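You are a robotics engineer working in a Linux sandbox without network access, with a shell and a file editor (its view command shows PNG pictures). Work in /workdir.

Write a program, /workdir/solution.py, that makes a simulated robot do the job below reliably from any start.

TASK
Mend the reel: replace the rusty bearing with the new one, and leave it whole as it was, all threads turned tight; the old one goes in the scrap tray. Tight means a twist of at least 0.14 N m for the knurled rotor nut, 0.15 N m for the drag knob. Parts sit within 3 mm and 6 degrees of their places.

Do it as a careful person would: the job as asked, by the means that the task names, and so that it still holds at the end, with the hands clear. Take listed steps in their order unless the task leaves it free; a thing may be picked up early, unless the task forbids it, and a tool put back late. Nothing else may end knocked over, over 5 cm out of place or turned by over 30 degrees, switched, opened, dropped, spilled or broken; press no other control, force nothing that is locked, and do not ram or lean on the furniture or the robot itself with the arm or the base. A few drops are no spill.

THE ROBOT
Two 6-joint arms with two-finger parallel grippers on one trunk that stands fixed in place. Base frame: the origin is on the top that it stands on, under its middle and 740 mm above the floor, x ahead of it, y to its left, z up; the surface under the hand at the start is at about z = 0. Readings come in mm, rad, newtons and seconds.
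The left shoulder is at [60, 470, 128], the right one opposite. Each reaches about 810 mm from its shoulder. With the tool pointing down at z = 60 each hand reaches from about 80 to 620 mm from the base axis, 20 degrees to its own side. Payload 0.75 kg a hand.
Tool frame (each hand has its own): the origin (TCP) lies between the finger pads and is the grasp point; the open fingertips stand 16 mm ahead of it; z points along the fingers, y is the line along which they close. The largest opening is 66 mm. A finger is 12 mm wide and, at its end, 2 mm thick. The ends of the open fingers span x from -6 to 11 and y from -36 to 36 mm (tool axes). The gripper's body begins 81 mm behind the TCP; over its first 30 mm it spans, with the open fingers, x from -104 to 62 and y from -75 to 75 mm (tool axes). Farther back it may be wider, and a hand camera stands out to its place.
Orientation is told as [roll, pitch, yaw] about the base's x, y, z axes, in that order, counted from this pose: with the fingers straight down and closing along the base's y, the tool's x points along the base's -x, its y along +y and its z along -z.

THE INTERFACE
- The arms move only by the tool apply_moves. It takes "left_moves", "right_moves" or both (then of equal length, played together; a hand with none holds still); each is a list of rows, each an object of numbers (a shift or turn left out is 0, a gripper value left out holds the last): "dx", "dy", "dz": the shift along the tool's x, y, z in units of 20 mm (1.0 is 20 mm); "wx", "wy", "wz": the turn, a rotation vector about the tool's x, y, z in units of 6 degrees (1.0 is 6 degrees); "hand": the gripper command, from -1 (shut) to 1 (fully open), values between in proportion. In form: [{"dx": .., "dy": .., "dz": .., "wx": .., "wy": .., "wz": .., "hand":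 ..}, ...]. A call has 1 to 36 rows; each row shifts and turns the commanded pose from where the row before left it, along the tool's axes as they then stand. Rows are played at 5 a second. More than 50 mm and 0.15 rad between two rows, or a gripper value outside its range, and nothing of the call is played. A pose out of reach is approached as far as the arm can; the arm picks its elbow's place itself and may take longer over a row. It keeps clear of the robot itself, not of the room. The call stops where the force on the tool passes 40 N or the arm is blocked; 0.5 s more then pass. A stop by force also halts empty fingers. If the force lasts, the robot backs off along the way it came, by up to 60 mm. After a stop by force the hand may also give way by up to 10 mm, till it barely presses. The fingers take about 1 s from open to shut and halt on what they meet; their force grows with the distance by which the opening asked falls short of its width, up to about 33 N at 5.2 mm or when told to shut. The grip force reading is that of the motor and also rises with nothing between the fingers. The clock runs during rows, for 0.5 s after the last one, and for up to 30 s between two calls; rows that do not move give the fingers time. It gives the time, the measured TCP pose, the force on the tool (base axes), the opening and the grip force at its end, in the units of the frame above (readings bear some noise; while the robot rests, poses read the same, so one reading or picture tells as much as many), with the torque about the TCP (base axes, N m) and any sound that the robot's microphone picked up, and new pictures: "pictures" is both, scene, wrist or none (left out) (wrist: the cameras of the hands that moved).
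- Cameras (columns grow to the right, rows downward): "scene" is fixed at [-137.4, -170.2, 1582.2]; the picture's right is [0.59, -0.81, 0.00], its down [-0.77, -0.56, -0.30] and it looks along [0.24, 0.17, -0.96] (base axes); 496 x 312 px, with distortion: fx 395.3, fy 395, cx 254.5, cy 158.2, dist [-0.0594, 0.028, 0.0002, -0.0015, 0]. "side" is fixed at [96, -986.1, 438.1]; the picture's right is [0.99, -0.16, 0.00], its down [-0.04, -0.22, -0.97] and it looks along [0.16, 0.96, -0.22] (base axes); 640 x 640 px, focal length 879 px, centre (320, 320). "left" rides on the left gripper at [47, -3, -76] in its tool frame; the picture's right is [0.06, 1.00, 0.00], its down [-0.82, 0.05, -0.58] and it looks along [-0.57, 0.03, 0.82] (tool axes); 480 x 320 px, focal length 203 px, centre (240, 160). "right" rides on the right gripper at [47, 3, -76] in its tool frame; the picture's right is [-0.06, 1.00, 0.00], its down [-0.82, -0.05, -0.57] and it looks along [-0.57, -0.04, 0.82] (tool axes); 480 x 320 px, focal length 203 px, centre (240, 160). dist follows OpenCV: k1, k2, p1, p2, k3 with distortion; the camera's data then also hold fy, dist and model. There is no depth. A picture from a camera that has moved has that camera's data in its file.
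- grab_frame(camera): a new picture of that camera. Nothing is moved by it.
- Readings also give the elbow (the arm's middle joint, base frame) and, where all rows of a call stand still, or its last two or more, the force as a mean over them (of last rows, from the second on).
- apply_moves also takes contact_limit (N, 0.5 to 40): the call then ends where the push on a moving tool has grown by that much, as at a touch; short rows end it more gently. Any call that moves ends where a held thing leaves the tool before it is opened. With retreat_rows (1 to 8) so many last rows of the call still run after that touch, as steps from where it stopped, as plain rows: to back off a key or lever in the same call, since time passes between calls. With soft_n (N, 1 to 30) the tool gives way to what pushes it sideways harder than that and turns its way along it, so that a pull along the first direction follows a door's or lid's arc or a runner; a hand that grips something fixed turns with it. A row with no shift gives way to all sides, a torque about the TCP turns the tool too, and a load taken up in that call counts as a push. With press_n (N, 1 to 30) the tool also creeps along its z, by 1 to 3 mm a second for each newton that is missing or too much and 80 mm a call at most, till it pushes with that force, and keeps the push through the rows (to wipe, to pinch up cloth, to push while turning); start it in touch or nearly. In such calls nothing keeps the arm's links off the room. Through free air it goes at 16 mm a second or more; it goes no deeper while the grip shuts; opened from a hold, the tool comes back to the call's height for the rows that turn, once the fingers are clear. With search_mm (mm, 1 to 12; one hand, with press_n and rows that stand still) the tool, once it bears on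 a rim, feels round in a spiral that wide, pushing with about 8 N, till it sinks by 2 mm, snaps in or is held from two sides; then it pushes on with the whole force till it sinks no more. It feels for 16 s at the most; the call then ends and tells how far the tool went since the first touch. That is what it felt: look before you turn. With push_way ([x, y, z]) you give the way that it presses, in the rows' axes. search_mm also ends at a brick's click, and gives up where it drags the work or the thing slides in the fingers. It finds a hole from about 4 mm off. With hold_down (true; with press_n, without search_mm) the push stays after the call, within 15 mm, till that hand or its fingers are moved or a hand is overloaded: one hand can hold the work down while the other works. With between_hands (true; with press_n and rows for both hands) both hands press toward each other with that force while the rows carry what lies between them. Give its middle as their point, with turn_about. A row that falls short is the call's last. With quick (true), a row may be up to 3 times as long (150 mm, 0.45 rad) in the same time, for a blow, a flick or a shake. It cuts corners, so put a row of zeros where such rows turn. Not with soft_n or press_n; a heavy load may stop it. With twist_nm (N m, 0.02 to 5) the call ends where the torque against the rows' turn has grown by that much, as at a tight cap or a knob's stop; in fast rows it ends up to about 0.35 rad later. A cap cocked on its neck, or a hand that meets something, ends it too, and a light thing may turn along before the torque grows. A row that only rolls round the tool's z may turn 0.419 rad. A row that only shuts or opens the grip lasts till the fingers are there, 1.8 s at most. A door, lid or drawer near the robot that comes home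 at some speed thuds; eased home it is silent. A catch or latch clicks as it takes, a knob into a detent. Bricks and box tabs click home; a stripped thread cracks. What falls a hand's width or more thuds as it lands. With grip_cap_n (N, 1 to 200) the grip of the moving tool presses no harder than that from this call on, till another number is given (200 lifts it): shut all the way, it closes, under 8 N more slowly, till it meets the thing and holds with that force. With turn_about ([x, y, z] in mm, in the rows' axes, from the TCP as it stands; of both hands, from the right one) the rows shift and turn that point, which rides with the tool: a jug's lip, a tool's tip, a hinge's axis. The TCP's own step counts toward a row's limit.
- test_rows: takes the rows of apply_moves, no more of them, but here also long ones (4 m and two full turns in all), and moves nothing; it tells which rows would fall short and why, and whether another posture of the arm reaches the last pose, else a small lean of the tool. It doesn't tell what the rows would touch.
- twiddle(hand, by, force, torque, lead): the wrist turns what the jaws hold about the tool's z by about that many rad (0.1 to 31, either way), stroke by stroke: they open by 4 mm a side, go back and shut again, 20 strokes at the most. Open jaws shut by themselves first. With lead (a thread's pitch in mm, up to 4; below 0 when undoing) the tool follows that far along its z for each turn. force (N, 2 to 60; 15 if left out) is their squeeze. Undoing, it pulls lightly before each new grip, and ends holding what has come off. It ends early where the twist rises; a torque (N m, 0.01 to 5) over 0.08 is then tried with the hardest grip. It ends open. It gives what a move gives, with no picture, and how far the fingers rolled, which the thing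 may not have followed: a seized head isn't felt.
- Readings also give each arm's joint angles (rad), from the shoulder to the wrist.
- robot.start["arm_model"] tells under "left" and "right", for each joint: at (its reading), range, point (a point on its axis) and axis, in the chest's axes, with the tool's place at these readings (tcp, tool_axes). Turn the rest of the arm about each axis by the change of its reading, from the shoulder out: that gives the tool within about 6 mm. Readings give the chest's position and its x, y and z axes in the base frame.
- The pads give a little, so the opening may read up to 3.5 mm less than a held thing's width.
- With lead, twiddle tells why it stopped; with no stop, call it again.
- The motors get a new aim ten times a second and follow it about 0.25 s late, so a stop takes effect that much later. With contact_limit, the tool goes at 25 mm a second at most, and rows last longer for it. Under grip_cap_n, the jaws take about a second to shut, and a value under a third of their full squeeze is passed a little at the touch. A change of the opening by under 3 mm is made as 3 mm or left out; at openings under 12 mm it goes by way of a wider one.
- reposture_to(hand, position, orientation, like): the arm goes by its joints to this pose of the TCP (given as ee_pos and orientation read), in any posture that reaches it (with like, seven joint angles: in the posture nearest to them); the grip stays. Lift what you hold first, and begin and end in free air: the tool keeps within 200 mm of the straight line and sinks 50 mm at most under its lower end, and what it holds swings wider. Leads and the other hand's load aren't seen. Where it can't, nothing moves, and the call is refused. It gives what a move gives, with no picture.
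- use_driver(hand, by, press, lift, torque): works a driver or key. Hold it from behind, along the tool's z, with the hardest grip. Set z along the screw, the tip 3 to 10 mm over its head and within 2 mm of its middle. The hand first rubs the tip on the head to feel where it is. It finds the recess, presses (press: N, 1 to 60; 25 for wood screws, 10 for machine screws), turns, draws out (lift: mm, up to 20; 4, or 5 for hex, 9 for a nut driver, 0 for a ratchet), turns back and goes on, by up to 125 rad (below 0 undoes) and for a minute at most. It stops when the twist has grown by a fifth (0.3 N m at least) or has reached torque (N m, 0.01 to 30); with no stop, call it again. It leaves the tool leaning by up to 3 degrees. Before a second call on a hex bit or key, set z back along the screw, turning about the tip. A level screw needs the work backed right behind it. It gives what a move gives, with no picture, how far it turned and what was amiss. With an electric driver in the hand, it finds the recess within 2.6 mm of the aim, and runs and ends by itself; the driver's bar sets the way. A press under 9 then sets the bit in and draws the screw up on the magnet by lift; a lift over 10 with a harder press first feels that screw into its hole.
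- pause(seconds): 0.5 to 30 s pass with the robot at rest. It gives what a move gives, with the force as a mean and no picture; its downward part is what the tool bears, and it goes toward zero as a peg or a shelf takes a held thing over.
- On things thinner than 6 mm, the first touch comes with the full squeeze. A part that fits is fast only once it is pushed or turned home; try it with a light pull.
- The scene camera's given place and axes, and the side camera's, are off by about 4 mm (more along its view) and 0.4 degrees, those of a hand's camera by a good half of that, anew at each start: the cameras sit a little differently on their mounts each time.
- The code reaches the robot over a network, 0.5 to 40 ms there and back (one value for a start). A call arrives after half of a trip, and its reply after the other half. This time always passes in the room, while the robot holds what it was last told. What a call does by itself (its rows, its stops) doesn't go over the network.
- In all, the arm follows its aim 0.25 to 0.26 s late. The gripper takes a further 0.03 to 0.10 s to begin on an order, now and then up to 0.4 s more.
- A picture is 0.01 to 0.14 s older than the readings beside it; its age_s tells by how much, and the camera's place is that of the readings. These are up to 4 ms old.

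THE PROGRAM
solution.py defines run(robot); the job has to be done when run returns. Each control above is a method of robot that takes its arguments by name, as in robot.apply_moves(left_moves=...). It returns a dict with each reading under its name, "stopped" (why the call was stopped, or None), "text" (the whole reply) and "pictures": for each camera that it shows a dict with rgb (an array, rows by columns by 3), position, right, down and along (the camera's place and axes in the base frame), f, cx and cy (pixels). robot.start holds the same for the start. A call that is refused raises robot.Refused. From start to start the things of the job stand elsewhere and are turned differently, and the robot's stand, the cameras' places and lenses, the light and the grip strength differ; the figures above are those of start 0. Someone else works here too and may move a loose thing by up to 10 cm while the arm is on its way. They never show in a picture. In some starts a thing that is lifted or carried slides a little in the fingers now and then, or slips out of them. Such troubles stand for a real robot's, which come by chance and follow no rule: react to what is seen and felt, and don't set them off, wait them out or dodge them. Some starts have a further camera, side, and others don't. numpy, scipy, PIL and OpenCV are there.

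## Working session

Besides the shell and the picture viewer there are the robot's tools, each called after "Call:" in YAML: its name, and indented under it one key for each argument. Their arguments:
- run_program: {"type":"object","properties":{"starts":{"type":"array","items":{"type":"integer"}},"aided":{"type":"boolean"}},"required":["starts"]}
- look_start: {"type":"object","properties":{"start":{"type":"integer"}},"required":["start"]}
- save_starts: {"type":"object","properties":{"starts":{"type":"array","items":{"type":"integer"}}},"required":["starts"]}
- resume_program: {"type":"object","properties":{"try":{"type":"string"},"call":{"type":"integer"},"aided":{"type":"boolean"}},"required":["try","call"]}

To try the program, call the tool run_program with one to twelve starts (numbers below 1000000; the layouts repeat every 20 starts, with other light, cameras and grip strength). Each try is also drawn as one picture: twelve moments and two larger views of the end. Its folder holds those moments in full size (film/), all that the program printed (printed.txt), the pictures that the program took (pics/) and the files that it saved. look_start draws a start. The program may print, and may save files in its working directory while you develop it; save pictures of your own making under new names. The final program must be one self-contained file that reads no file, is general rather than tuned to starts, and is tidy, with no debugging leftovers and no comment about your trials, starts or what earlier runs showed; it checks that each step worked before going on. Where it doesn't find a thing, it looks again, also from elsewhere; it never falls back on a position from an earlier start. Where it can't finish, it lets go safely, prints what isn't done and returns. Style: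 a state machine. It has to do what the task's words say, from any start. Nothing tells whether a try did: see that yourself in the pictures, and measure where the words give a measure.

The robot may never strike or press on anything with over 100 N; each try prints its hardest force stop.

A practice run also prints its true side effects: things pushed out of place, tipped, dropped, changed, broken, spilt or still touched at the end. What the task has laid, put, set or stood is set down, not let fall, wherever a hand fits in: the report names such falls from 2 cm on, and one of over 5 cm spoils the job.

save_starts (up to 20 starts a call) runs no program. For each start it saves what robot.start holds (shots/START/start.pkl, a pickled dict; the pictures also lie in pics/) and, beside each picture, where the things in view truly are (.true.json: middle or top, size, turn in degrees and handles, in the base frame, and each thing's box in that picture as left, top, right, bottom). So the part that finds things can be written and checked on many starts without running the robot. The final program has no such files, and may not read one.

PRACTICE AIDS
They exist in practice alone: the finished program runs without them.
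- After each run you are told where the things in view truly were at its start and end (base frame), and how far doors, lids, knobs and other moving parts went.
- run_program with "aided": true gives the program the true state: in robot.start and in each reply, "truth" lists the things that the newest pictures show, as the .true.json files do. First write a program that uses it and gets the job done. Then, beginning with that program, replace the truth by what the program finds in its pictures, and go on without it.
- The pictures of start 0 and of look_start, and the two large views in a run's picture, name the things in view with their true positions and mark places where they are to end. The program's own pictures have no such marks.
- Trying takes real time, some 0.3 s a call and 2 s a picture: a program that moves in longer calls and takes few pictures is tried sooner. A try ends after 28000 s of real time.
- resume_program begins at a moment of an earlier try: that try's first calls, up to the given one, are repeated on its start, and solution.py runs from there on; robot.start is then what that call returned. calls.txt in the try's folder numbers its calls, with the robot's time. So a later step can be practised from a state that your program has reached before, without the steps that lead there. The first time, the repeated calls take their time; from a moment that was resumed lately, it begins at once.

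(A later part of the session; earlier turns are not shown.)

```bash
cd /workdir && sed -n 1,330p src/70_job.py
```

```text
# ---------------------------------------------------------------- the robot at the bench

class Worker:
    """The skills that the job's states are made of: moving, gripping and looking."""

    LEANS = vec(0, 15, -15, 25, -25, 33, -33, 40, -40) * DEG

    def __init__(self, robot):
        self.robot, self.bench = robot, Bench()
        self.arms = [Arm(robot, side, robot.start) for side in ("left", "right")]
        self.main = self.helper = None  # the arm nearer the reel, and the other
        self.arm = None                 # the one that is at work
        self.part = None                # the part being handled
        self.held = None                # its pose in the tool frame while it is held
        self.yaw = 0.0                  # the hand's yaw for work on the shaft
        self.tried = []                 # the grasps that have come to nothing since the last good one

    # -------------------------------------------------- moving

    def travel(self, goal, arm=None, margin=14.0):
        arm = arm or self.arm
        points = hand_points(arm.width)
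        if self.held and arm is self.arm:
            points = np.vstack([points, self.held.apply(self.part.corners())])
        arm.glide(*route(arm, goal, points, self.bench.solids(), margin))
        if norm((arm.station - goal)[:3]) > 20:
            raise Trouble(f"the {arm.side} arm did not get through")

    def rest(self, arm, swing=0.0):
        shoulder = arm.linkage.shoulder[:2]
        yaw = -np.sign(shoulder[1]) * swing
        self.travel(vec(*shoulder + 250 * toward(yaw), 330, yaw, 0), arm, margin=30)

    def use(self, arm):
        """Makes this arm the working one."""
        if arm is not self.arm:
            self.rest(self.arm)
            self.arm = arm
        if not arm.calibrated:
            self.calibrate()

    def on_axis(self, z, yaw):
        return vec(*self.bench.reel.p[:2], z, yaw, 0)

    def at_shaft(self, point, within=10):
        return norm((point[:3] - self.bench.reel.p)[:2]) < within and point[2] > 80

    def rise(self):
        """Draws the hand straight up, out of whatever it is among."""
        here = self.arm.station
        z = SHAFT_TOP + 32 if self.at_shaft(here) else 90
        self.arm.glide(self.arm.within_reach(at_height(here, max(z, here[2] + 10))), step=10)

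    # -------------------------------------------------- gripping

    def close(self, force=200):
        self.arm.grip(0, force)
        if not self.part.fits(self.arm.width):
            raise Trouble(f"the fingers did not close on the {self.part.name}")

    def release(self):
        self.held = None
        self.arm.grip(opening(self.part))

    def reach_down(self, grasp):
        """Lowers the open fingers round the part from just over it."""
        arm = self.arm
        arm.settle(at_height(grasp, arm.station[2]), 0.8)
        if arm.creep(grasp, step=5, lag=4.5):
            raise Trouble(f"the fingers do not get round the {self.part.name}")
        arm.settle(grasp, 0.7)

    def just_over(self, grasp):
        return at_height(grasp, self.part.top(self.part.pose) + 25)

    def take_thread(self, yaw, force):
        """Rolls the open hand to this yaw and takes the threaded part anew."""
        arm, part = self.arm, self.part
        if arm.width < opening(part) - 4:
            self.release()
        arm.roll(yaw - arm.station[3])
        arm.settle(self.on_axis(part.pose.p[2] + part.grip, yaw), 1.0)
        self.close(force)

    def turn_thread(self, angle, **options):
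        """Turns the held part, anticlockwise from above; tells whether the twist ended that."""
        arm, part = self.arm, self.part
        before = arm.station[3]
        ended = arm.roll(angle, **options)
        over = part.over + PITCH * (arm.station[3] - before) / (2 * np.pi)
        part.pose = self.bench.home(part, np.clip(over, 0, part.thread))
        return ended

    def foot(self):
        """Where the held part's foot is."""
        return self.arm.tool.apply(self.held.p)

    def tilt_in_hand(self):
        """The lean at which the held part hangs upright."""
        return np.pi if self.part.by_faces else station_of(self.held.inverse(), 0)[4]

    def best_lean(self):
        return 0.0 if self.part.by_faces else np.clip(self.tilt_in_hand(), self.LEANS.min(), self.LEANS.max())

    def yaw_for_reel(self):
        """The hand's yaw at which the held part is turned as it belongs on the reel."""
        hanging = tool_pose(np.zeros(3), self.yaw, self.best_lean()) @ self.held
        way = self.main.bearing(self.bench.reel.p)
        return way + wrap(self.yaw + self.part.keyed * (heading(self.bench.reel) - heading(hanging)) - way)

    def station_for(self, point, yaw):
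        """The station that holds the part as upright as may be, standing on this point."""
        lean = self.best_lean()
        hanging = tool_pose(np.zeros(3), yaw, lean) @ self.held
        lowest = (self.part.corners() @ hanging.R[2]).min()
        return np.r_[point - hanging.p - lowest * UP, yaw, lean]

    def reaches_tray(self, arm, lean=0.0):
        return self.bench.grasps(arm, self.bench.old, self.bench.tray_floor(), lean)[1].max() > 6

    def taker(self):
        """The arm that is to bring the part to its place."""
        return self.helper if self.part is self.bench.old and not self.reaches_tray(self.main) else self.main

    def plan_grasp(self):
        """The arm, station and clearance for picking the part up: along its axis and by its taker, if may be."""
        part, taker, options = self.part, self.taker(), []
        for (pose, by_faces), arm, lean in itertools.product(part.holds(), self.arms, self.LEANS):
            part.by_faces = by_faces
            stations, gaps = self.bench.grasps(arm, part, pose, lean)
            askew = np.arccos(np.clip(-station_poses(stations)[1][:, :, 2] @ pose.R[:, 2], -1, 1))
            turn = abs(stations[:, 3] - (self.yaw if arm is self.main else arm.bearing(pose.p)))
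            merits = (np.interp(gaps, (-1000, 9, 14), (-1000, 9, 10)) - 2 * askew - 0.3 * turn - by_faces * (3 + abs(lean))
                      - 3 * ((arm is not taker) | (askew > 6 * DEG)) - 0.3 * (arm is not taker)
                      - 2 * sum(norm((stations - tried) * [1, 1, 1, 30, 60]) < 20 for tried in self.tried))
            best = merits.argmax()
            options.append((merits[best], arm, stations[best], gaps[best], pose, by_faces))
        _, arm, station, gap, part.pose, part.by_faces = max(options, key=lambda option: option[0])
        return arm, station, gap

    def set_down(self, spot, yaw, place):
        """Stands the held part on a spot, lets go, and sees whether it stands there."""
        arm, part, bench = self.arm, self.part, self.bench
        self.travel(raised(self.station_for(spot.p, yaw), 45))
        self.check_hold()
        station = self.station_for(spot.p, yaw)
        arm.glide(raised(station, 14), step=10)
        if not arm.creep(raised(station, -14), lag=3.5) or arm.station[2] > station[2] + 9:
            raise Trouble(f"the {part.name} finds no clear ground")
        pose = arm.tool @ self.held
        stands = pose.R[2, 2] > 0.8
        self.release()
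        bench.put(part, place, upright(*pose.p[:2], spot.p[2], heading(pose)))
        arm.glide(raised(arm.station, 25), step=8)
        arm.glide(raised(station, Bench.HOVER))
        pose = stands and self.sight(self.look(), part.pose, part.doubt(part.pose, 2))
        bench.put(part, place if pose else "lost", pose)

    # -------------------------------------------------- looking

    def scan(self, *names):
        """Finds things from afar. The arms swing so that they hide nothing for good, and their cameras help out."""
        found, brightest = dict.fromkeys(names), 0
        for swing in vec(0, 70, 35, 85) * DEG:
            for arm in self.arms:
                self.rest(arm, swing)
            picture = self.robot.grab_frame(camera="scene")["pictures"]["scene"]
            brightest = np.maximum(brightest, picture["rgb"])
            scene = View({**picture, "rgb": brightest})
            if swing:
                found = {name: found[name] or PATTERNS[name].spot(scene) for name in names}
                if all(found.values()):
                    return found, scene
        for arm in self.arms:
            view = arm.look()
            found = {name: found[name] or PATTERNS[name].spot(view) for name in names}
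        return found, scene

    def calibrate(self):
        """Looks at the reel from several sides to learn where the working hand and its camera truly are."""
        arm, axis = self.arm, self.bench.reel.p[:2]
        if arm is self.main:
            views = ((30, 310, 0), (0, 280, 130), (0, 280, -130), (150, 170, 0), (0, 260, -50), (0, 250, 60))
        else:
            views = ((130, 290, 0), (150, 220, 40), (180, 140, -30), (180, 140, 25))
        arm.grip(66)
        seen = 0
        for back, z, turn in views:
            for yaw in arm.bearing(axis) + vec(0, 20, -20, 40, -40) * DEG:
                station = arm.within_reach(vec(*axis - back * toward(yaw), z, yaw + turn * DEG, 0))
                if clearance(arm, station[None], hand_points(66), self.bench.solids())[0] > (20 if seen else 35):
                    self.travel(station, margin=14 if seen else 35)
                    seen += self.align(arm.look())
                    break
        if seen < 2:
            raise Trouble(f"the {arm.side} camera does not make out the reel")
        arm.calibrated = True

    def align(self, view):
        """Corrects the arm's calibration by the reel; tells whether that is made out in the view."""
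        arm, reel, outline = self.arm, self.bench.reel, self.bench.reel_outline
        if view.sees(view.project(reel.apply(outline(reel.local(view.pose.p)).points))).sum() < 70:
            return False
        effort = (400, 3) if arm.calibrated else (4000, 8)
        found = fit(view, outline, reel, arm.calibration.doubt(arm.read, reel), *effort)
        if found.support > 0.5:
            arm.calibration.learn(arm.read, view, found, reel)
            view.pose = arm.calibration.camera(arm.read)
        return found.support > 0.5

    def look(self):
        view = self.arm.look()
        if self.held:
            self.part.pose = self.arm.tool @ self.held
        self.align(view)
        return view

    def look_at(self, point, heights, eyes):
        """A picture of the point, from a place that is then added to the eyes; None if no new one is to be had."""
        options = []
        for arm in self.arms:
            for station, eye in zip(*self.bench.vantages(arm, point, heights)):
                if all(norm(eye - other) > 45 for other in eyes):
                    cost = norm(eye - point) + 10 * abs(station[3] - arm.bearing(point)) + 150 * (arm is not self.arm)
                    options.append((cost, arm, station, eye))
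        if not options:
            return None
        _, arm, station, eye = min(options, key=lambda option: option[0])
        eyes.append(eye)
        self.use(arm)
        arm.grip(66)
        self.travel(station)
        return self.look()

    def look_down_shaft(self):
        self.use(self.main)
        arm, z = self.arm, max(SHAFT_TOP, self.part.pose.p[2] + self.part.height) + 30
        self.release()
        if self.at_shaft(arm.station):
            arm.glide(self.on_axis(z, arm.station[3]), step=12)
        else:
            self.travel(self.on_axis(z, self.yaw))
        arm.settle(self.on_axis(z, arm.station[3]), 1.5)
        return self.look()

    def sight(self, view, guess, cov, share=0.62):
        """The pose of the part, which stands still near the guess, or None."""
        found = fit(view, self.part.outline, guess, cov + self.arm.calibration.doubt(self.arm.read, guess))
        return found.pose if self.part.shows(found, share) else None

    def sight_on_shaft(self, view, guess, shift=0.4, turn=3 * DEG, share=0.62):
        self.bench.mask_shaft(view, self.part.top(guess) + 12)
        return self.sight(view, guess, spread(shift, shift, 3, DEG, DEG, self.part.keyed * turn + 1e-3), share)

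    def check_hold(self):
        """Measures how the part lies in the fingers; it can slide between them and swing about their tips."""
        part, view, tool = self.part, self.look(), self.arm.tool
        if not part.fits(self.arm.width):
            raise Trouble(f"the {part.name} has left the fingers")
        guess = tool @ self.held
        ways = np.kron(np.eye(2), tool.R)
        ways[:3, 4] = np.cross(tool.R[:, 1], guess.p - tool.apply(16 * UP))
        fits = []
        for slide, swing, samples in ((2, 3 * DEG, 1500), (5, 12 * DEG, 6000)):
            cov = ways @ spread(slide, 0.4, slide, 0.5 * DEG, swing, part.keyed * 2 * DEG + 1e-3) @ ways.T
            fits.append(fit(view, part.outline, guess, cov, samples))
            if part.shows(fits[-1], 0.85):
                break
        found = max(fits, key=lambda found: found.merit)
        if not part.shows(found, 0.55):
            raise Trouble(f"the {part.name} is not made out in the fingers")
        self.held, part.pose = tool.inverse() @ found.pose, found.pose


# ---------------------------------------------------------------- the job

class Job(Worker):
    """A state machine: each state is a method that does one step, checks it and returns the next state."""

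    STROKE = 300 * DEG
    TWIST = 0.28        # N m, read at the wrist: what counts as tight, with a margin for the wrist's friction
    PATIENCE = 18       # so often a part may be gone for
    ROUNDS = 16         # so many places a search may look at
    MISHAPS = 25        # so many steps may go wrong

    def __init__(self, robot):
        super().__init__(robot)
        self.scene = None   # the table from above, as it was at first
        self.chart = None   # the search that is under way
        self.mishaps = 0

    def run(self):
        state = self.survey
        while state and self.mishaps < self.MISHAPS + 4:
            try:
                state = state()
            except (Trouble, self.robot.Refused) as trouble:
                print(f"{state.__name__}: {trouble}")
                self.mishaps += 1
                state = self.recover if self.arm and self.mishaps < self.MISHAPS else self.withdraw
        undone = self.bench.undone()
        print("Not done: " + "; ".join(undone) if undone else "The reel is mended and the rusty bearing is in the tray.")

    def survey(self):
        """Finds the things of the job, and chooses the arm that works on the reel."""
        bench = self.bench
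        found, scene = self.scan(*PATTERNS)
        for name in ("reel", "tray"):
            if not found[name]:
                raise Trouble(f"the {name} is not found")
        bench.tray, bench.leaflet = found["tray"], found["leaflet"]
        bench.place_reel(found["reel"])
        bench.place_reel(fit(scene, bench.reel_outline, bench.reel, spread(6, 6, 0.01, 1e-4, 1e-4, 4 * DEG), 500, 4).pose)
        bench.put(bench.new, "table" if found["new bearing"] else "lost", found["new bearing"] or bench.reel)
        bench.mask(scene)
        self.scene = scene
        self.main, self.helper = sorted(self.arms, key=lambda arm: norm(arm.linkage.shoulder - bench.reel.p))
        way = self.main.bearing(bench.reel.p)
        self.yaw = way + wrap(2 * (heading(bench.reel) - way)) / 2
        self.arm = self.helper
        self.use(self.main)
        return self.choose

    def choose(self):
        """Picks the next part to handle."""
        bench = self.bench
        lost = [part for part in bench.parts if part.place == "lost"]
        if lost:
```

```bash
cd /workdir && sed -n 330,700p src/70_job.py
```

```text
        if lost:
            self.part, state = lost[0], self.search if self.chart else self.miss
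        elif bench.old.place == "shaft" or bench.stack and not bench.stack[-1].home:
            self.part, state = bench.stack[-1], self.reach_round
        elif bench.old.place != "tray":
            self.part, state = bench.old, self.pick_up
        elif bench.next_part():
            self.part, state = bench.next_part(), self.pick_up
        else:
            return self.withdraw
        self.part.handled += 1
        return state if self.part.handled <= self.PATIENCE else self.withdraw

    # -------------------------------------------------- taking a part off the shaft

    def reach_round(self):
        """Brings the open fingers down round the topmost part on the shaft."""
        part, bench = self.part, self.bench
        if not self.sight_on_shaft(self.look_down_shaft(), part.pose) and not part.home:
            bench.put(part, "lost")
            return self.choose
        grasp = grasp_station(part, part.pose, self.yaw + part.keyed * wrap(heading(part.pose) - heading(bench.reel)))
        self.arm.glide(self.just_over(grasp), step=10)
        self.reach_down(grasp)
        if part.thread and part.over < part.thread + 4:
            return self.unscrew if bench.old.place == "shaft" else self.screw_on
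        self.close()
        return self.lift_off

    def unscrew(self):
        """Undoes the whole length of the thread, stroke by stroke."""
        part = self.part
        first = self.arm.bearing(self.bench.reel.p) - self.STROKE / 2
        turns = max(part.thread - part.over, 0) / PITCH + 0.5
        part.home = False
        for _ in range(int(np.ceil(turns * 2 * np.pi / self.STROKE))):
            self.take_thread(first, 25 if part.over else 200)
            self.turn_thread(self.STROKE)
        self.close()
        return self.lift_off

    def lift_off(self):
        """Draws the part up off the shaft."""
        arm, part, bench = self.arm, self.part, self.bench
        self.held, part.home = arm.tool.inverse() @ part.pose, False
        top = raised(arm.station, max(SHAFT_TOP + 16 - self.foot()[2], 10))
        top[:2] += (bench.reel.p - self.foot())[:2]
        if part.thread and arm.creep(at_height(top, arm.station[2] + 10), step=2.5, lag=3.5):
            raise Trouble(f"the thread still holds the {part.name}")
        bench.put(part, "hand")
        if arm.creep(top, step=8, lag=7):
            raise Trouble(f"the {part.name} sticks on the shaft")
        arm.glide(np.r_[top[:3], self.yaw, 0])
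        self.check_hold()
        return self.deliver

    # -------------------------------------------------- carrying

    def deliver(self):
        """Decides where the held part goes."""
        bench, part, tilt = self.bench, self.part, self.tilt_in_hand()
        if part is bench.old and tilt == self.best_lean() and self.reaches_tray(self.arm, tilt):
            return self.scrap
        if part is bench.next_part() and self.arm is self.main and abs(tilt) < 5 * DEG:
            return self.slide_on
        return self.put_down

    def put_down(self):
        """Stands the part on a free spot from which the arm that needs it next can take it."""
        arm, part, bench, taker = self.arm, self.part, self.bench, self.taker()
        lean = self.best_lean() * (abs(self.best_lean()) > 5 * DEG)
        stands = abs(self.tilt_in_hand() - lean) < 15 * DEG
        side = np.sign(arm.linkage.shoulder[1])

        def takers(spot):
            """A part that will not stand is laid across the arm, which can then lean both ways along it."""
            if stands:
                return [(arm, lean, [self.yaw_for_reel()] if part.keyed else None),
                        (taker, 0, [self.yaw] if part.keyed else None)]
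            across = arm.bearing(spot) + vec(90, -90) * DEG
            return [(arm, lean, across + 90 * DEG * part.by_faces)] + [(arm, each, across[:1]) for each in self.LEANS[-2:]]

        def cost(spots):
            if arm is not taker and stands:
                return np.maximum(*(norm(spots - each.linkage.shoulder) for each in self.arms))
            if part in (bench.old, bench.new):
                return norm(spots - part.pose.p)
            return norm(spots - bench.reel.p) + 3 * np.maximum(80 - side * spots[:, 1], 0)

        spot = bench.free_spot(part, takers, cost, (22, 14, 7) if stands else (75, 50, 22, 14, 7))
        yaw = bench.best_grasp(arm, part, spot, *takers(spot.p)[0][1:])[3]
        bench.shunned.append(patch(spot.p, 10))
        self.set_down(spot, yaw, "table")
        bench.shunned.pop()
        return self.choose

    def scrap(self):
        """Stands the rusty bearing in the tray."""
        arm, bench = self.arm, self.bench
        station = bench.best_grasp(arm, self.part, bench.tray_floor(), self.best_lean())
        self.travel(arm.within_reach(at_height(station, 150)))
        view = self.look()
        cov = spread(8, 8, 1, 0.3 * DEG, 0.3 * DEG, 5 * DEG) + arm.calibration.doubt(arm.read, bench.tray)
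        found = fit(view, tray_outline, bench.tray, cov, 3000)
        tray = found.pose if found.support > 0.65 else self.scan("tray")[0]["tray"]
        if not tray:
            raise Trouble("the tray is not found")
        moved, bench.tray = norm(tray.p - bench.tray.p) > 12, tray
        if moved:
            return self.deliver
        self.set_down(bench.tray_floor(), station[3], "tray")
        return self.choose

    def pick_up(self):
        """Takes the part from the table, looking again on the way down."""
        part, bench = self.part, self.bench
        arm, grasp, gap = self.plan_grasp()
        if gap < 1:
            return self.make_room
        self.tried.append(grasp)
        self.use(arm)
        self.release()
        self.travel(raised(grasp, Bench.HOVER))
        for shift in (5, 2):
            pose = self.sight(self.look(), part.pose, part.doubt(part.pose, shift))
            if not pose:
                return self.lose()
            grasp = grasp_station(part, pose, grasp[3] + wrap(heading(pose) - heading(part.pose)), grasp[4])
            part.pose = pose
            arm.glide(self.just_over(grasp), step=12)
        self.reach_down(grasp)
        self.close()
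        self.held = arm.tool.inverse() @ part.pose
        if not part.by_faces:
            self.held = squared(self.held)
        bench.put(part, "hand")
        arm.glide(raised(grasp, 40), step=10)
        self.check_hold()
        part.blanks, self.tried = (), []
        return self.deliver

    def make_room(self):
        """No hand gets at the part: a neighbour is moved away if there is one, and else it is looked at anew."""
        part, bench = self.part, self.bench
        if part is bench.old and bench.in_tray(part.pose.p):
            bench.put(part, "tray")
            return self.choose
        for other in sorted(bench.parts, key=lambda other: other.solid(other.pose).distance(part.pose.p)):
            if other is not part and other.place == "table" and other.solid(other.pose).distance(part.pose.p) < 70:
                self.part = other
                if self.plan_grasp()[2] >= 1:
                    bench.shunned.append(patch(part.pose.p, 60))
                    return self.pick_up
        self.part = part
        self.lose()
        raise Trouble(f"no hand gets at the {part.name}")

    # -------------------------------------------------- putting a part onto the shaft

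    def slide_on(self):
        """Lowers the part over the shaft till it rests on its seat or on its thread, feeling round if it catches."""
        arm, part, bench = self.arm, self.part, self.bench
        self.travel(self.station_for(bench.reel.p + UP * (SHAFT_TOP + 16), self.yaw_for_reel()))
        self.check_hold()
        rest, rise = part.seat + part.thread, -6
        for radius, angle in [(0, 0), *itertools.product((1.3, 2.6), vec(0, 180, 60, 240, 120, 300) * DEG)]:
            if abs(self.tilt_in_hand()) > 9 * DEG:
                break
            goal = self.station_for(bench.reel.p + vec(*radius * toward(angle), part.seat - 10), self.yaw_for_reel())
            arm.settle(at_height(goal, arm.station[2] + rise), 0.5)
            arm.creep(goal)
            if self.foot()[2] > rest + 2:
                self.check_hold()
            if self.foot()[2] < rest + 3.5:
                bench.put(part, "shaft", bench.home(part, part.thread))
                return self.screw_on if part.thread else self.let_go
            rise = 5
        raise Trouble(f"the {part.name} does not go onto the shaft")

    def screw_on(self):
        """Runs the part down its thread, with a grip so light that it slips at the seat."""
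        arm, part = self.arm, self.part
        first = arm.bearing(self.bench.reel.p) + self.STROKE / 2
        for _ in range(int(part.thread / PITCH * 2)):
            if not self.held:
                self.take_thread(first, 15)
            if part.over > part.thread - 1.3 * PITCH or not part.over:
                arm.glide(self.on_axis(arm.station[2] - 2, arm.station[3]), trust=0)
            step = 0.4 if part.over > 2 * PITCH else 0.17
            ended = self.turn_thread(first - self.STROKE - arm.station[3], twist_nm=0.13, step=step)
            self.release()
            if ended:
                return self.tighten
        raise Trouble(f"the {part.name} does not draw tight")

    def tighten(self):
        """Turns on by degrees with a firm grip till the twist is reached; a part that jams early comes off again."""
        arm, part = self.arm, self.part
        self.take_thread(self.yaw, 28)
        twists = [0.0]
        for _ in range(40):
            self.turn_thread(-DEG)
            twists.append(arm.value("ft_torque")[2])
            if np.mean(twists[-2:]) > self.TWIST or twists[-1] > 1.4 * self.TWIST:
                jammed, part.pose = part.over > 2 * PITCH, self.bench.home(part)
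                return self.unscrew if jammed else self.let_go
        self.release()
        part.handled += 1
        return self.screw_on if part.handled <= self.PATIENCE else self.withdraw

    def let_go(self):
        """Opens the fingers, rises and sees whether the part is at its place."""
        part, bench = self.part, self.bench
        pose = self.sight_on_shaft(self.look_down_shaft(), part.pose)
        if not pose:
            bench.put(part, "lost")
        elif pose.p[2] > part.seat + 5 or abs(wrap(heading(pose) - heading(part.pose))) > 4.5 * DEG:
            part.pose = upright(*part.pose.p[:2], pose.p[2], heading(pose))
        else:
            part.home = True
        return self.choose

    # -------------------------------------------------- finding a part that has slipped or been moved

    def lose(self):
        """Gives up the place at which the part was thought to be."""
        self.part.blanks += (self.part.middle(self.part.pose),)
        self.bench.put(self.part, "lost")
        return self.choose

    def miss(self):
        """Looks for the part on the shaft, if it was last there, and else begins a search of the table."""
        part, bench = self.part, self.bench
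        last = part.pose
        if self.at_shaft(last.p, 140):
            seated = part.pose = upright(*bench.reel.p[:2], part.seat + part.thread, heading(last))
            view = self.look_down_shaft()
            pose = self.sight_on_shaft(view, seated, turn=15 * DEG, share=0.72)
            if pose:
                pose = upright(*seated.p, heading(pose))
            elif part.seat < SLEEVE_TOP:
                pose = self.sight_on_shaft(view, Pose(vec(*seated.p[:2], SLEEVE_TOP), seated.R), 2, 15 * DEG, 0.72)
            if pose:
                bench.put(part, "shaft", pose)
                return self.choose
        part.pose = last
        self.chart = Chart(part, [solid for solid in bench.solids() if solid.top > 10])
        self.note_suspects(self.look())
        return self.search

    def note_suspects(self, view):
        part, bench, chart = self.part, self.bench, self.chart
        bench.mask(view)
        fits = [part.fit_resting(view, bench.ground(point), 0.2 * part.width) for point in chart.spots(view)]
        signs = sorted((part.evidence(view, found) * chart.worth(found.pose.p), *part.middle(found.pose))
                       for found in fits)
        chart.suspects = [vec(*point) for strength, *point in signs[-2:] if strength > 2.5]

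    def search(self):
        """Looks at the place where the part is now likeliest to be."""
        chart = self.chart
        if chart.suspects:
            return self.inspect
        if chart.rounds >= self.ROUNDS:
            return self.withdraw
        if chart.rounds >= 2 and not chart.compared:
            _, scene = self.scan()
            self.bench.mask(scene)
            chart.compare(self.scene, scene)
        view = self.look_at(chart.next_point(), (170, 240), chart.eyes)
        chart.rounds += 1 if view else 0.25
        if view:
            self.note_suspects(view)
        return self.search

    def inspect(self):
        """Looks from close by at what may be the part, and from a further side if that leaves a doubt."""
        part, bench = self.part, self.bench
        point, eyes, total = self.chart.suspects.pop(), [], 0
        for needed in (8, 11):
            view = self.look_at(point, (90, 130, 180, 240), eyes)
            if not view:
                break
            bench.mask(view)
            found = part.fit_resting(view, bench.ground(point), 5)
            evidence = part.evidence(view, found)
            total += evidence
            if evidence < 3:
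                break
            if total > needed:
                bench.put(part, "table", found.pose)
                self.chart = None
                return self.choose
        part.blanks += (point,)
        return self.search

    # -------------------------------------------------- after a step that went wrong, and at the end

    def recover(self):
        """Gets the hand clear and sees what has become of the part."""
        arm, part, bench = self.arm, self.part, self.bench
        if part and part.place == "hand":
            arm.grip(0)
            part.pose = arm.tool @ self.held
            clear = raised(arm.station, max(SHAFT_TOP + 16 - part.pose.p[2], 5))
            if not part.fits(arm.width):
                bench.put(part, "lost")
            elif self.at_shaft(part.pose.p) and arm.creep(clear, step=5, lag=7):
                bench.put(part, "shaft", bench.home(part, self.foot()[2] - part.seat))
            else:
                self.rise()
                return self.put_down
        if part:
            self.release()
        self.rise()
        return self.choose

    def withdraw(self):
        """Sets down what is still held, and draws the hand back."""
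        if self.part and self.part.place == "hand" and self.part.fits(self.arm.width):
            self.put_down()
        if self.arm:
            self.held = None
            self.arm.grip(66)
            self.rise()
            self.rest(self.arm)


def run(robot):
    Job(robot).run()
```

```bash
cd /workdir && cat harness.py exp/h2.py exp/h3.py sm.py sl.py smoke.py r4.py r3.py
```

```text
# ================================================================ development harness
import pickle as _pk, sys as _sys, types as _types, os as _os, time as _time, glob as _glob, traceback as _tb, functools as _ft
np.set_printoptions(precision=1, suppress=True, linewidth=200)
_RESUME = None; _UNTIL = None; _HOOK = None; _J = [None]
_mod = _types.ModuleType('sol'); _sys.modules['sol'] = _mod
for _n, _c in list(globals().items()):
    if isinstance(_c, type) and _c.__module__ == Pose.__module__ and _c is not Pose: _c.__module__ = 'sol'; setattr(_mod, _n, _c)
Pose.__module__ = 'sol'; _mod.Pose = Pose
class _Log:
    def __init__(s, r, n=0):
        s.r = r; s.start = r.start; s.Refused = r.Refused; s.n = n; s.f = open('log.pk', 'wb'); s.truth = {}; s.put('start', {}, r.start)
    def __reduce__(s): return (int, ())
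    def put(s, name, k, r):
        if r.get('pictures'):
            for t in r.get('truth', []): s.truth[t['name']] = dict(t, n=s.n)
        if 'left_ee_pos' in r: s.last = r
        r = dict(r); r['pictures'] = {c: dict(p, rgb=cv2.imencode('.png', p['rgb'])[1]) for c, p in r.get('pictures', {}).items()}
        _pk.dump((s.n, name, k, r), s.f); s.f.flush()
    def __getattr__(s, name):
        def f(**k):
            r = getattr(s.r, name)(**k); s.n += 1; s.put(name, k, r)
            extra = [l for l in r['text'].split('\n') if not l.startswith(('left', 'right', 'chest', 't:', 'taken', 'truth', 'stop'))]
            if r.get('stopped') or extra: _say('  #%d STOP' % s.n, (r.get('stopped') or '')[:90], str(extra)[:200] if extra else '')
            return r
        return f
_det = open('detail.txt', 'w')
def _say(*a): _det.write(" ".join(map(str, a)) + "\n"); _det.flush()
def _note(*w):
    self = _J[0]; a = self.arm; s = a.station if a else np.zeros(5)
    _say('  #%d' % self.robot.n, *w, '| st', s[:3] - [*self.bench.reel.p[:2], 0] if a else '', s[3:] / DEG, *(('F', np.array(a.value('ft_force')), 'Tz', a.value('ft_torque')[2], 'w', a.width, a.value('finger_force')) if a else ()))
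def _fitnote(name, f, v, shape, guess):
    self = _J[0]; L = self.robot; a = self.arm; d = f.pose.minus(guess)
    held = ('held', (a.tool.inverse() @ f.pose).p, round(station_of(f.pose.inverse() @ a.tool, 0)[4] / DEG, 1)) if name.startswith('check') else ('at', f.pose.p, 'tilt %.0f' % (np.arccos(np.clip(f.pose.R[2, 2], -1, 1)) / DEG)) if 'reel' not in name else ()
    _say('  #%d %s sup %.2f n %d' % (L.n, name, f.support, f.count), d[:3], d[3:] / DEG, *held)
    if not hasattr(v, 'im'): v.im = cv2.resize(np.uint8(v.rgb[..., ::-1]), None, fx=2, fy=2, interpolation=cv2.INTER_CUBIC); v.k = 0
    u = v.project(f.pose.apply(shape(f.pose.local(v.pose.p)).points))
    for p in u[v.sees(u)]: cv2.circle(v.im, tuple(int(x) for x in np.round(((p + .5) * 2 - .5) * 16)), 16, (0, 255, 255) if 'reel' in name else (255, 0, 255), -1, cv2.LINE_AA, 4)
    v.k += 1; cv2.putText(v.im, '%d %s %.2f' % (L.n, name, f.support), (6, 26 * v.k), 0, .8, (0, 255, 255), 2); _os.makedirs('o', exist_ok=True); cv2.imwrite('o/%04d.jpg' % L.n, v.im)
_fit = fit
def fit(view, shape, guess, cov, *a):
    f = _fit(view, shape, guess, cov, *a); who = _sys._getframe(1).f_code.co_name
    if who not in ('fit_resting', 'look'):
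        _fitnote(who + ' ' + (shape.__self__.name if shape.__name__ == 'outline' else shape.__name__[:4]), f, view, shape, guess)
    return f
_resting = Part.fit_resting
def _fr2(part, view, point, shift):
    f = _resting(part, view, point, shift); _fitnote('resting ' + part.name, f, view, part.outline, Pose(point, f.pose.R)); return f
Part.fit_resting = _fr2
def _state(fn):
    @_ft.wraps(fn)
    def g(self):
        L = self.robot; _os.makedirs('ck', exist_ok=True)
        for a in self.arms: a.readings = {k: v for k, v in a.readings.items() if k != 'pictures'}
        name = fn.__name__; part = self.part.name if self.part else ''
        if not self.chart: _pk.dump((name, self), open('ck/%d_%s.pk' % (L.n, name), 'wb'))
        if name != 'choose': _say('#%d t=%.0f %s %s' % (L.n, L.last['t'], name, part))
        if _UNTIL and _UNTIL(self, name): return None
        try: return fn(self)
        except Exception as e: _note('TROUBLE', e); raise
    return g
for _n, _c in list(vars(Job).items()):
    if callable(_c) and _c.__code__.co_argcount == 1 and _n != 'run': setattr(Job, _n, _state(_c))
def _after(cls, name, show):
    fn = getattr(cls, name)
    @_ft.wraps(fn)
    def g(*a, **k):
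        r = fn(*a, **k); show(r, *a, **k); return r
    setattr(cls, name, g)
_after(Arm, 'creep', lambda r, a, *_, **k: _note('creep', r, *(('foot', _J[0].foot() - _J[0].bench.reel.p) if _J[0].held else ())))
_after(Worker, 'turn_thread', lambda r, j, *_, **k: _note('turn', r, j.part.over))
_after(Worker, 'plan_grasp', lambda r, j: _say('  grasp', r[0].side, r[1][:3], r[1][3:] / DEG, 'gap %.1f' % r[2]))
_after(Worker, 'scan', lambda r, j, *n: _say('  scan', {k: v and (v.p[:2], round(heading(v) / DEG)) for k, v in r[0].items()}))
_after(Part, 'evidence', lambda r, p, v, f: r > 1.5 and _say('  evidence %.1f' % r, p.middle(f.pose), 'far %.0f' % norm(v.pose.p - f.pose.p)))
_after(Bench, 'free_spot', lambda r, *_: _say('  spot', r.p))
_print = print
def print(*a):
    if str(a[0]).startswith(('The reel', 'Not done', 'Traceback', 'calls')) or 'Error' in str(a[0]): _print(*[str(x)[:(70 if str(x).startswith('Not') else 700)] for x in a])
def run(robot):
    try:
        if _RESUME:
            folder, n, *which = _RESUME; L = _Log(robot, n)
            name, job = _pk.load(open(sorted(_glob.glob('/workdir/runs/%s/ck/%d_%s.pk' % (folder, n, which[0] if which else '*')), key=_os.path.getmtime)[0], 'rb'))
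            job.robot = L; _J[0] = job
            for a in job.arms: a.robot = L
            if _HOOK: return _HOOK(job)
            Job.survey = getattr(Job, name); job.run()
        else:
            L = _Log(robot); _J[0] = job = Job(L); job.run()
    except Exception:
        _say(_tb.format_exc()); print(_tb.format_exc()[-700:])
    print('calls', L.n, 't', L.last['t'])
_rng=np.random.default_rng(int(_time.time()*1000)%100000); _P=0.3; _count={}
Job.PATIENCE=30; Job.MISHAPS=60
def _true(job,name):
    N={'rotor':'reel rotor','spool':'loaded spool','rotor nut':'knurled rotor nut'}.get(name,name)
    t=job.robot.truth.get(N); return t and {k:t[k] for k in ('centre','yaw','tilt','n')}
_travel=Worker.travel
def _tr(job,goal,arm=None,margin=14.):
    a=job.arm; who=_sys._getframe(1).f_code.co_name
    if not job.held or arm or who not in ('set_down','slide_on','scrap') or _count.get((job.part.name,who),0)>=1 or _rng.random()>_P: return _travel(job,goal,arm,margin)
    _count[job.part.name,who]=1
    pts=np.vstack([hand_points(a.width),job.held.apply(job.part.corners())]); way=route(a,goal,pts,job.bench.solids(),margin)
    if len(way)<4: return _travel(job,goal,arm,margin)
    k=int(_rng.integers(3,len(way)+1)); send=a.send
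    if _rng.random()<.6 and job.part.name!='rotor' and not job.at_shaft(way[k-1],80):
        for _ in range(10):
            g=way[k-1]+vec(0,0,0,0,_rng.choice([-1,1])*_rng.uniform(.5,.8))
            if clearance(a,along([way[k-1],g],10),pts,job.bench.solids()).min()>15:
                a.glide(*way[:k]); a.glide(g); a.grip(a.width+5); _say('DROP tilted',job.robot.n,job.part.name,job.foot()); a.glide(way[k-1]); raise Trouble('injected')
    def s2(rows,**o):
        rows=[dict(r) for r in rows]; rows[max(len(rows)-5,0)]['hand']=min((a.width+5)/33-1,1); del a.send; return send(rows,**o)
    a.send=s2; a.glide(*way[:k]); _say('DROP',job.robot.n,job.part.name,job.foot()); raise Trouble('injected')
Worker.travel=_tr
_ins=Job.inspect
def _in2(job):
    r=_ins(job)
    if job.part.place=='table': _say('FOUND',job.part.name,job.part.middle(job.part.pose),'tilt %.0f'%(np.arccos(np.clip(job.part.pose.R[2,2],-1,1))/DEG),'true',_true(job,job.part.name))
    return r
_in2.__name__='inspect'; Job.inspect=_in2
_rng=np.random.default_rng(int(_time.time()*1000)%100000+_os.getpid())
_NAMES=['rotor']*4+['rotor nut']*2+['spool']*2+['drag knob']*2+['rusty bearing']*2+['drag pack']
_T=str(_rng.choice(_NAMES)); _n=[0]; _N=9; _TMAX=1500
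Job.PATIENCE=80; Job.MISHAPS=60
def _true(job,name):
    N={'rotor':'reel rotor','spool':'loaded spool','rotor nut':'knurled rotor nut'}.get(name,name)
    t=job.robot.truth.get(N); return t and {k:t[k] for k in ('centre','yaw','tilt','n')}
_deliver=Job.deliver; _choose=Job.choose
def _dl(job):
    a=job.arm; part=job.part
    if part.name!=_T or abs(job.tilt_in_hand())>5*DEG or a is not job.main: return _deliver(job)
    if _n[0]: _say('REGAINED',job.robot.n,_T); part.handled=0
    if _n[0]>=_N or job.robot.last['t']>_TMAX: return job.withdraw
    _n[0]+=1; b=job.bench; pts=np.vstack([hand_points(a.width),job.held.apply(part.corners())])
    for _ in range(50):
        d=toward(_rng.uniform(60,250)*DEG); r=_rng.uniform(15,170); z=_rng.uniform(70,150) if r>110 else _rng.uniform(150,215) if r>70 else 212
        yaw=job.yaw_for_reel() if part.keyed else job.yaw
        g=job.station_for(vec(*b.reel.p[:2]+r*d,z),yaw); s=_rng.choice([-1,1]); g0=g+vec(*s*30*d,0,0,0); g1=g-vec(*s*20*d,0,0,0)
        if clearance(a,along([g0,g1],8),pts,b.solids()).min()>12: break
    job.travel(g0); send=a.send
    def s2(rows,**o):
        rows=[dict(r) for r in rows]; rows[0]['hand']=min((a.width+5)/33-1,1); del a.send; return send(rows,**o)
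    a.send=s2; a.glide(g1); _say('DROP',job.robot.n,part.name,job.foot()); raise Trouble('injected')
_dl.__name__='deliver'; Job.deliver=_dl
def _ch(job):
    p=[p for p in job.bench.parts if p.name==_T][0]
    if _n[0] and not any(q.place=='lost' for q in job.bench.parts):
        job.part=p; p.handled+=1
        if p.handled>10: return job.withdraw
        if p.place=='shaft': _say('FOUND on shaft',p.pose.p); p.over; return job.reach_round
        job.bench.put(p,'table'); return job.pick_up
    return _choose(job)
_ch.__name__='choose'; Job.choose=_ch
_ins=Job.inspect
def _in2(job):
    r=_ins(job)
    if job.part.place=='table': _say('FOUND',job.part.name,job.part.middle(job.part.pose),'tilt %.0f'%(np.arccos(np.clip(job.part.pose.R[2,2],-1,1))/DEG),'true',_true(job,job.part.name))
    return r
_in2.__name__='inspect'; Job.inspect=_in2
_wd=Job.withdraw
def _wd2(job):
    _say('FOUND at last', _T, _true(job,_T)); return _wd(job)
_wd2.__name__='withdraw'; Job.withdraw=_wd2
_cmp=Chart.compare
def _cmp2(ch,a,b):
    h=ch.hope.copy(); _cmp(ch,a,b); d=(ch.hope-h)/300+.1; out=[]
    for _ in range(5):
        i=np.unravel_index(d.argmax(),d.shape)
        if d[i]>.1001: out.append((ch.points[i][:2].round(),round(float(d[i]),2))); d[ch.near(ch.points[i],40)]=0
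    _say('  changes',out); _pk.dump((a.rgb,a.blind,b.rgb,b.blind),open('cmp%d.pk'%_J[0].robot.n,'wb'))
Chart.compare=_cmp2
import sys,re,glob
for d in sorted(glob.glob('/workdir/runs/%s*/detail.txt'%sys.argv[1])):
    print('==',d.split('/')[-2],end=' '); out=[]; last=None; hot=0; seen={}
    for l in open(d):
        if l.startswith('#'):
            w=l.split(); name=w[2][:6]
            if name in ('recove','miss','lose'): hot=6
            if hot>0 and name not in ('delive','recove','lose','unscre','screw_','tighte','let_go') or name=='withdr':
                if name==last and name=='search': out[-1]+='+'
                else: out.append(w[0][1:]+':'+name+('('+w[-1][:4]+')' if w[2] in('reach_round','pick_up','miss') else ''))
                last=name
                if name not in ('search','inspec'): hot-=1
        elif l.startswith('DROP'): out.append('\n   '+l.strip()[:170])
        elif l.startswith('FOUND'): out.append('<'+re.sub(r"[ ]+"," ",re.sub(r"[{}':,]|centre|yaw|\.\d","",l.strip()[5:]))+'>')
        elif 'injected' in l: pass
        elif 'TROUBLE' in l:
            m=l.split('TROUBLE')[1].split('|')[0].split('; the comm')[0].split('(the read')[0]; seen[m]=seen.get(m,0)+1
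            if seen[m]<3: out.append('\n   !'+l.split()[0]+m)
            else: out.append('!')
        elif 'Error' in l or 'File' in l: out.append('\n'+l)
    print(' '.join(out)[:1800])
"""summary of drop loops"""
import sys,re,glob
for d in sorted(glob.glob('/workdir/runs/%s*/detail.txt'%sys.argv[1])):
    print('\n==',d.split('/')[-2],end=' '); on=False; last=None; seen={}; first=True
    for l in open(d):
        if l.startswith('DROP'):
            w=l.split(None,2)
            if first: print(w[2].split('[')[0],end='')
            first=False; on=True; last=None; print('\n  #%s z%s:'%(w[1],re.findall(r'[-\d.]+',w[2].split('[')[1])[2].split('.')[0]),end='')
        elif not on: continue
        elif l.startswith('#'):
            n=l.split()[2]; c={'search':'s','inspect':'i','pick_up':'P','put_down':'D','make_room':'M','miss':'m','withdraw':'W','reach_round':'R','unscrew':'U','lift_off':'L','nudge':'N'}.get(n,''); print(c,end='')
        elif l.startswith('FOUND'):
            t=re.sub(r"[ ]+"," ",re.sub(r"[{}':,]|centre|yaw|\.\d|tilt|\.","",l.strip()[5:])); t=re.sub(r'(drag|rusty|rotor|nut|spool|knob|pack|bearing) ','',t); print(' <'+t.strip()+'>',end='')
        elif l.startswith('REGAINED'): print(' OK',end='')
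        elif l.startswith('  changes'): print(' {'+re.sub(r'array|[()\s.]+(?=[^\d])|\.\]','',l[9:])[:70]+'}',end='')
        elif 'TROUBLE' in l and 'injected' not in l:
            m=l.split('TROUBLE')[1].split('|')[0].split('; the comm')[0].split('(the read')[0]; seen[m]=seen.get(m,0)+1
            print(' !'+l.split()[0]+m if seen[m]<2 else '!',end='')
        elif 'Error' in l or 'File' in l: print('\n'+l)
"""Replays the replies of an earlier try to solution.py, to catch crashes."""
import pickle,runpy,os,sys,cv2
os.makedirs('/tmp/smoke',exist_ok=True); os.chdir('/tmp/smoke')
f=open('/workdir/runs/022_start26/log.pk','rb')
def nxt():
    n,name,k,r=pickle.load(f); r=dict(r); r['pictures']={c:dict(p,rgb=cv2.imdecode(p['rgb'],1)) for c,p in r['pictures'].items()}; return n,r
class R:
    class Refused(Exception): pass
    start=nxt()[1]
    def __getattr__(s,name):
        def g(**k):
            n,r=nxt()
            if n>=24: print('smoke ok'); os._exit(0)
            return r
        return g
runpy.run_path('/workdir/solution.py')['run'](R())
from r3 import *
T={}
for run,n0,P in (('025_start40',334,(287,333,28)),('025_start46',329,(81,-190,36)),('024_start45',447,(26,86,26))):
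    c=[]
    for n,a,v,r in views(run):
        if n<=n0: continue
        u=v.project(vec(*P)); d=norm(v.pose.p-P)
        if v.sees(u) and 50<u[0]<430 and 40<u[1]<280: c.append((d,n,v))
    c.sort(key=lambda x:x[0]); T[run]=(vec(*P),c)
pickle.dump(T,open('/tmp/rotor_tip.pk','wb'))
ims=[]
for run,(P,c) in T.items():
    for d,n,v in c[:3]:
        fits=[]
        for tilt,spin in ((60,90),(60,60),(60,120),(118,-90)):
            for h in range(0,360,20):
                g=part.resting(rot(UP*h*DEG)@rot([0,tilt*DEG,0])@rot(UP*spin*DEG),P*[1,1,0])
                fits.append(fit(v,part.outline,g,spread(12,12,2,6*DEG,6*DEG,10*DEG),1500,2))
        f=max(fits,key=lambda f:f.merit); e=Rotation.from_matrix(f.pose.R).as_euler('ZYZ')/DEG
        print(run,n,round(d),'sup %.2f'%f.support,f.count,e.round(),f.pose.apply(vec(0,-16,30)).round(),'low %.1f'%f.pose.apply(part.corners())[:,2].min(),'ev %.1f'%part.evidence(v,f))
        ims.append(crop(v,f.pose,[part.outline(f.pose.local(v.pose.p)).points]))
cv2.imwrite('v/a.jpg',np.vstack([np.hstack(ims[i:i+3]) for i in range(0,len(ims),3)]))
from dev import *
V=pickle.load(open('/tmp/rotor_up.pk','rb')); part=reel_parts()[0][1]
def bail(a,b,z,n=30):
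    t=np.linspace(0,np.pi,n); return np.c_[a*np.cos(t),-b*np.sin(t),z+0*t]
ims=[]
def crop(v,P,sets,R=80):
    u=v.project(P.apply(vec(0,-10,30))); d=norm(v.pose.p-P.p); k=v.focal[0]*R/d; s=200/k
    M=np.array([[s,0,200-s*u[0]],[0,s,200-s*u[1]]]); im=cv2.warpAffine(np.uint8(v.rgb[...,::-1]),M,(400,400),flags=cv2.INTER_CUBIC)
    for Q,col in zip(sets,((0,255,255),(255,0,255),(255,255,0))):
        for p in v.project(P.apply(Q)): cv2.circle(im,tuple(int(x) for x in np.round((M@[*p,1])*16)),18,col,-1,cv2.LINE_AA,4)
    return im
if __name__=='__main__':
  for n,v,P in V:
    if n in (287,290,293,317,320,309): ims.append(crop(v,P,[part.outline(P.local(v.pose.p)).points,bail(47,58,53)],100))
  for s in (0,12,5):
    st=pickle.load(open(f'shots/{s}/start.pkl','rb')); v=View(st['pictures']['side'])
    import json; t=[x for x in json.load(open(glob.glob(f'shots/{s}/pics/*side.true.json')[0]))['things'] if x['name']=='loaded spool'][0]
    P=upright(*t['centre'][:2],90); f=fit(v,part.outline,P,spread(6,6,6,.01,.01,.01),3000); P=f.pose
    ims.append(crop(v,P,[part.outline(P.local(v.pose.p)).points,bail(47,58,53),ring(27,0,24).points]))
  cv2.imwrite('v/a.jpg',np.vstack([np.hstack(ims[i:i+3]) for i in range(0,len(ims),3)]))
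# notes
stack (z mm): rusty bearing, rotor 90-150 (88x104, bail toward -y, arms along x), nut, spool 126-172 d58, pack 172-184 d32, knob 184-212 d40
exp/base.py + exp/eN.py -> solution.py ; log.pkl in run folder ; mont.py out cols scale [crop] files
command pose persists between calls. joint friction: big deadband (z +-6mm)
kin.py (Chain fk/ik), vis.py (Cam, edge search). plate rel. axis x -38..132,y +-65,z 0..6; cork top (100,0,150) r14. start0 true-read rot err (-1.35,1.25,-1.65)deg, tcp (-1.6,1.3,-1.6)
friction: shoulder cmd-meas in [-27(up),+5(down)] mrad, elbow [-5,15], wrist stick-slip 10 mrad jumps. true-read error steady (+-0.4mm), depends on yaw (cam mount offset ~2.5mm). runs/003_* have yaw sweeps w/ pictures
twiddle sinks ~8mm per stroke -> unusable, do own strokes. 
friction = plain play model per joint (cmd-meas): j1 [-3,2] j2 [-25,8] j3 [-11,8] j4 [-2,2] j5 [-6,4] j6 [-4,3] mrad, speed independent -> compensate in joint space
exp/b1.py: class A joint-space controller works (0.6mm). knob pitch 1mm, >4 turns; grip cap 15 -> 13N, slips at ~17N pull; Fz reading +-4.5 friction, pull shows -12..-20. roll friction lag ~13mrad
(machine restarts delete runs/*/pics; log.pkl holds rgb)
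run 007_start0 (exp/e6.py): knob,pack,spool off and parked ok (knob free after ~6 turns, 8 strokes of 300deg). nut z119-155 d28
run 008_start0 (resume, exp/e7.py): nut (pitch 1, 7 turns), rotor off (grip cup yaw 0, TCP z 117). rusty bearing z95-111. parking 122mm from axis -> body hit rotor. 
shaft: brass sleeve d~11.5 to z~158, steel d~5 to z~194; palm seems to touch shaft tip at TCP z~117
```

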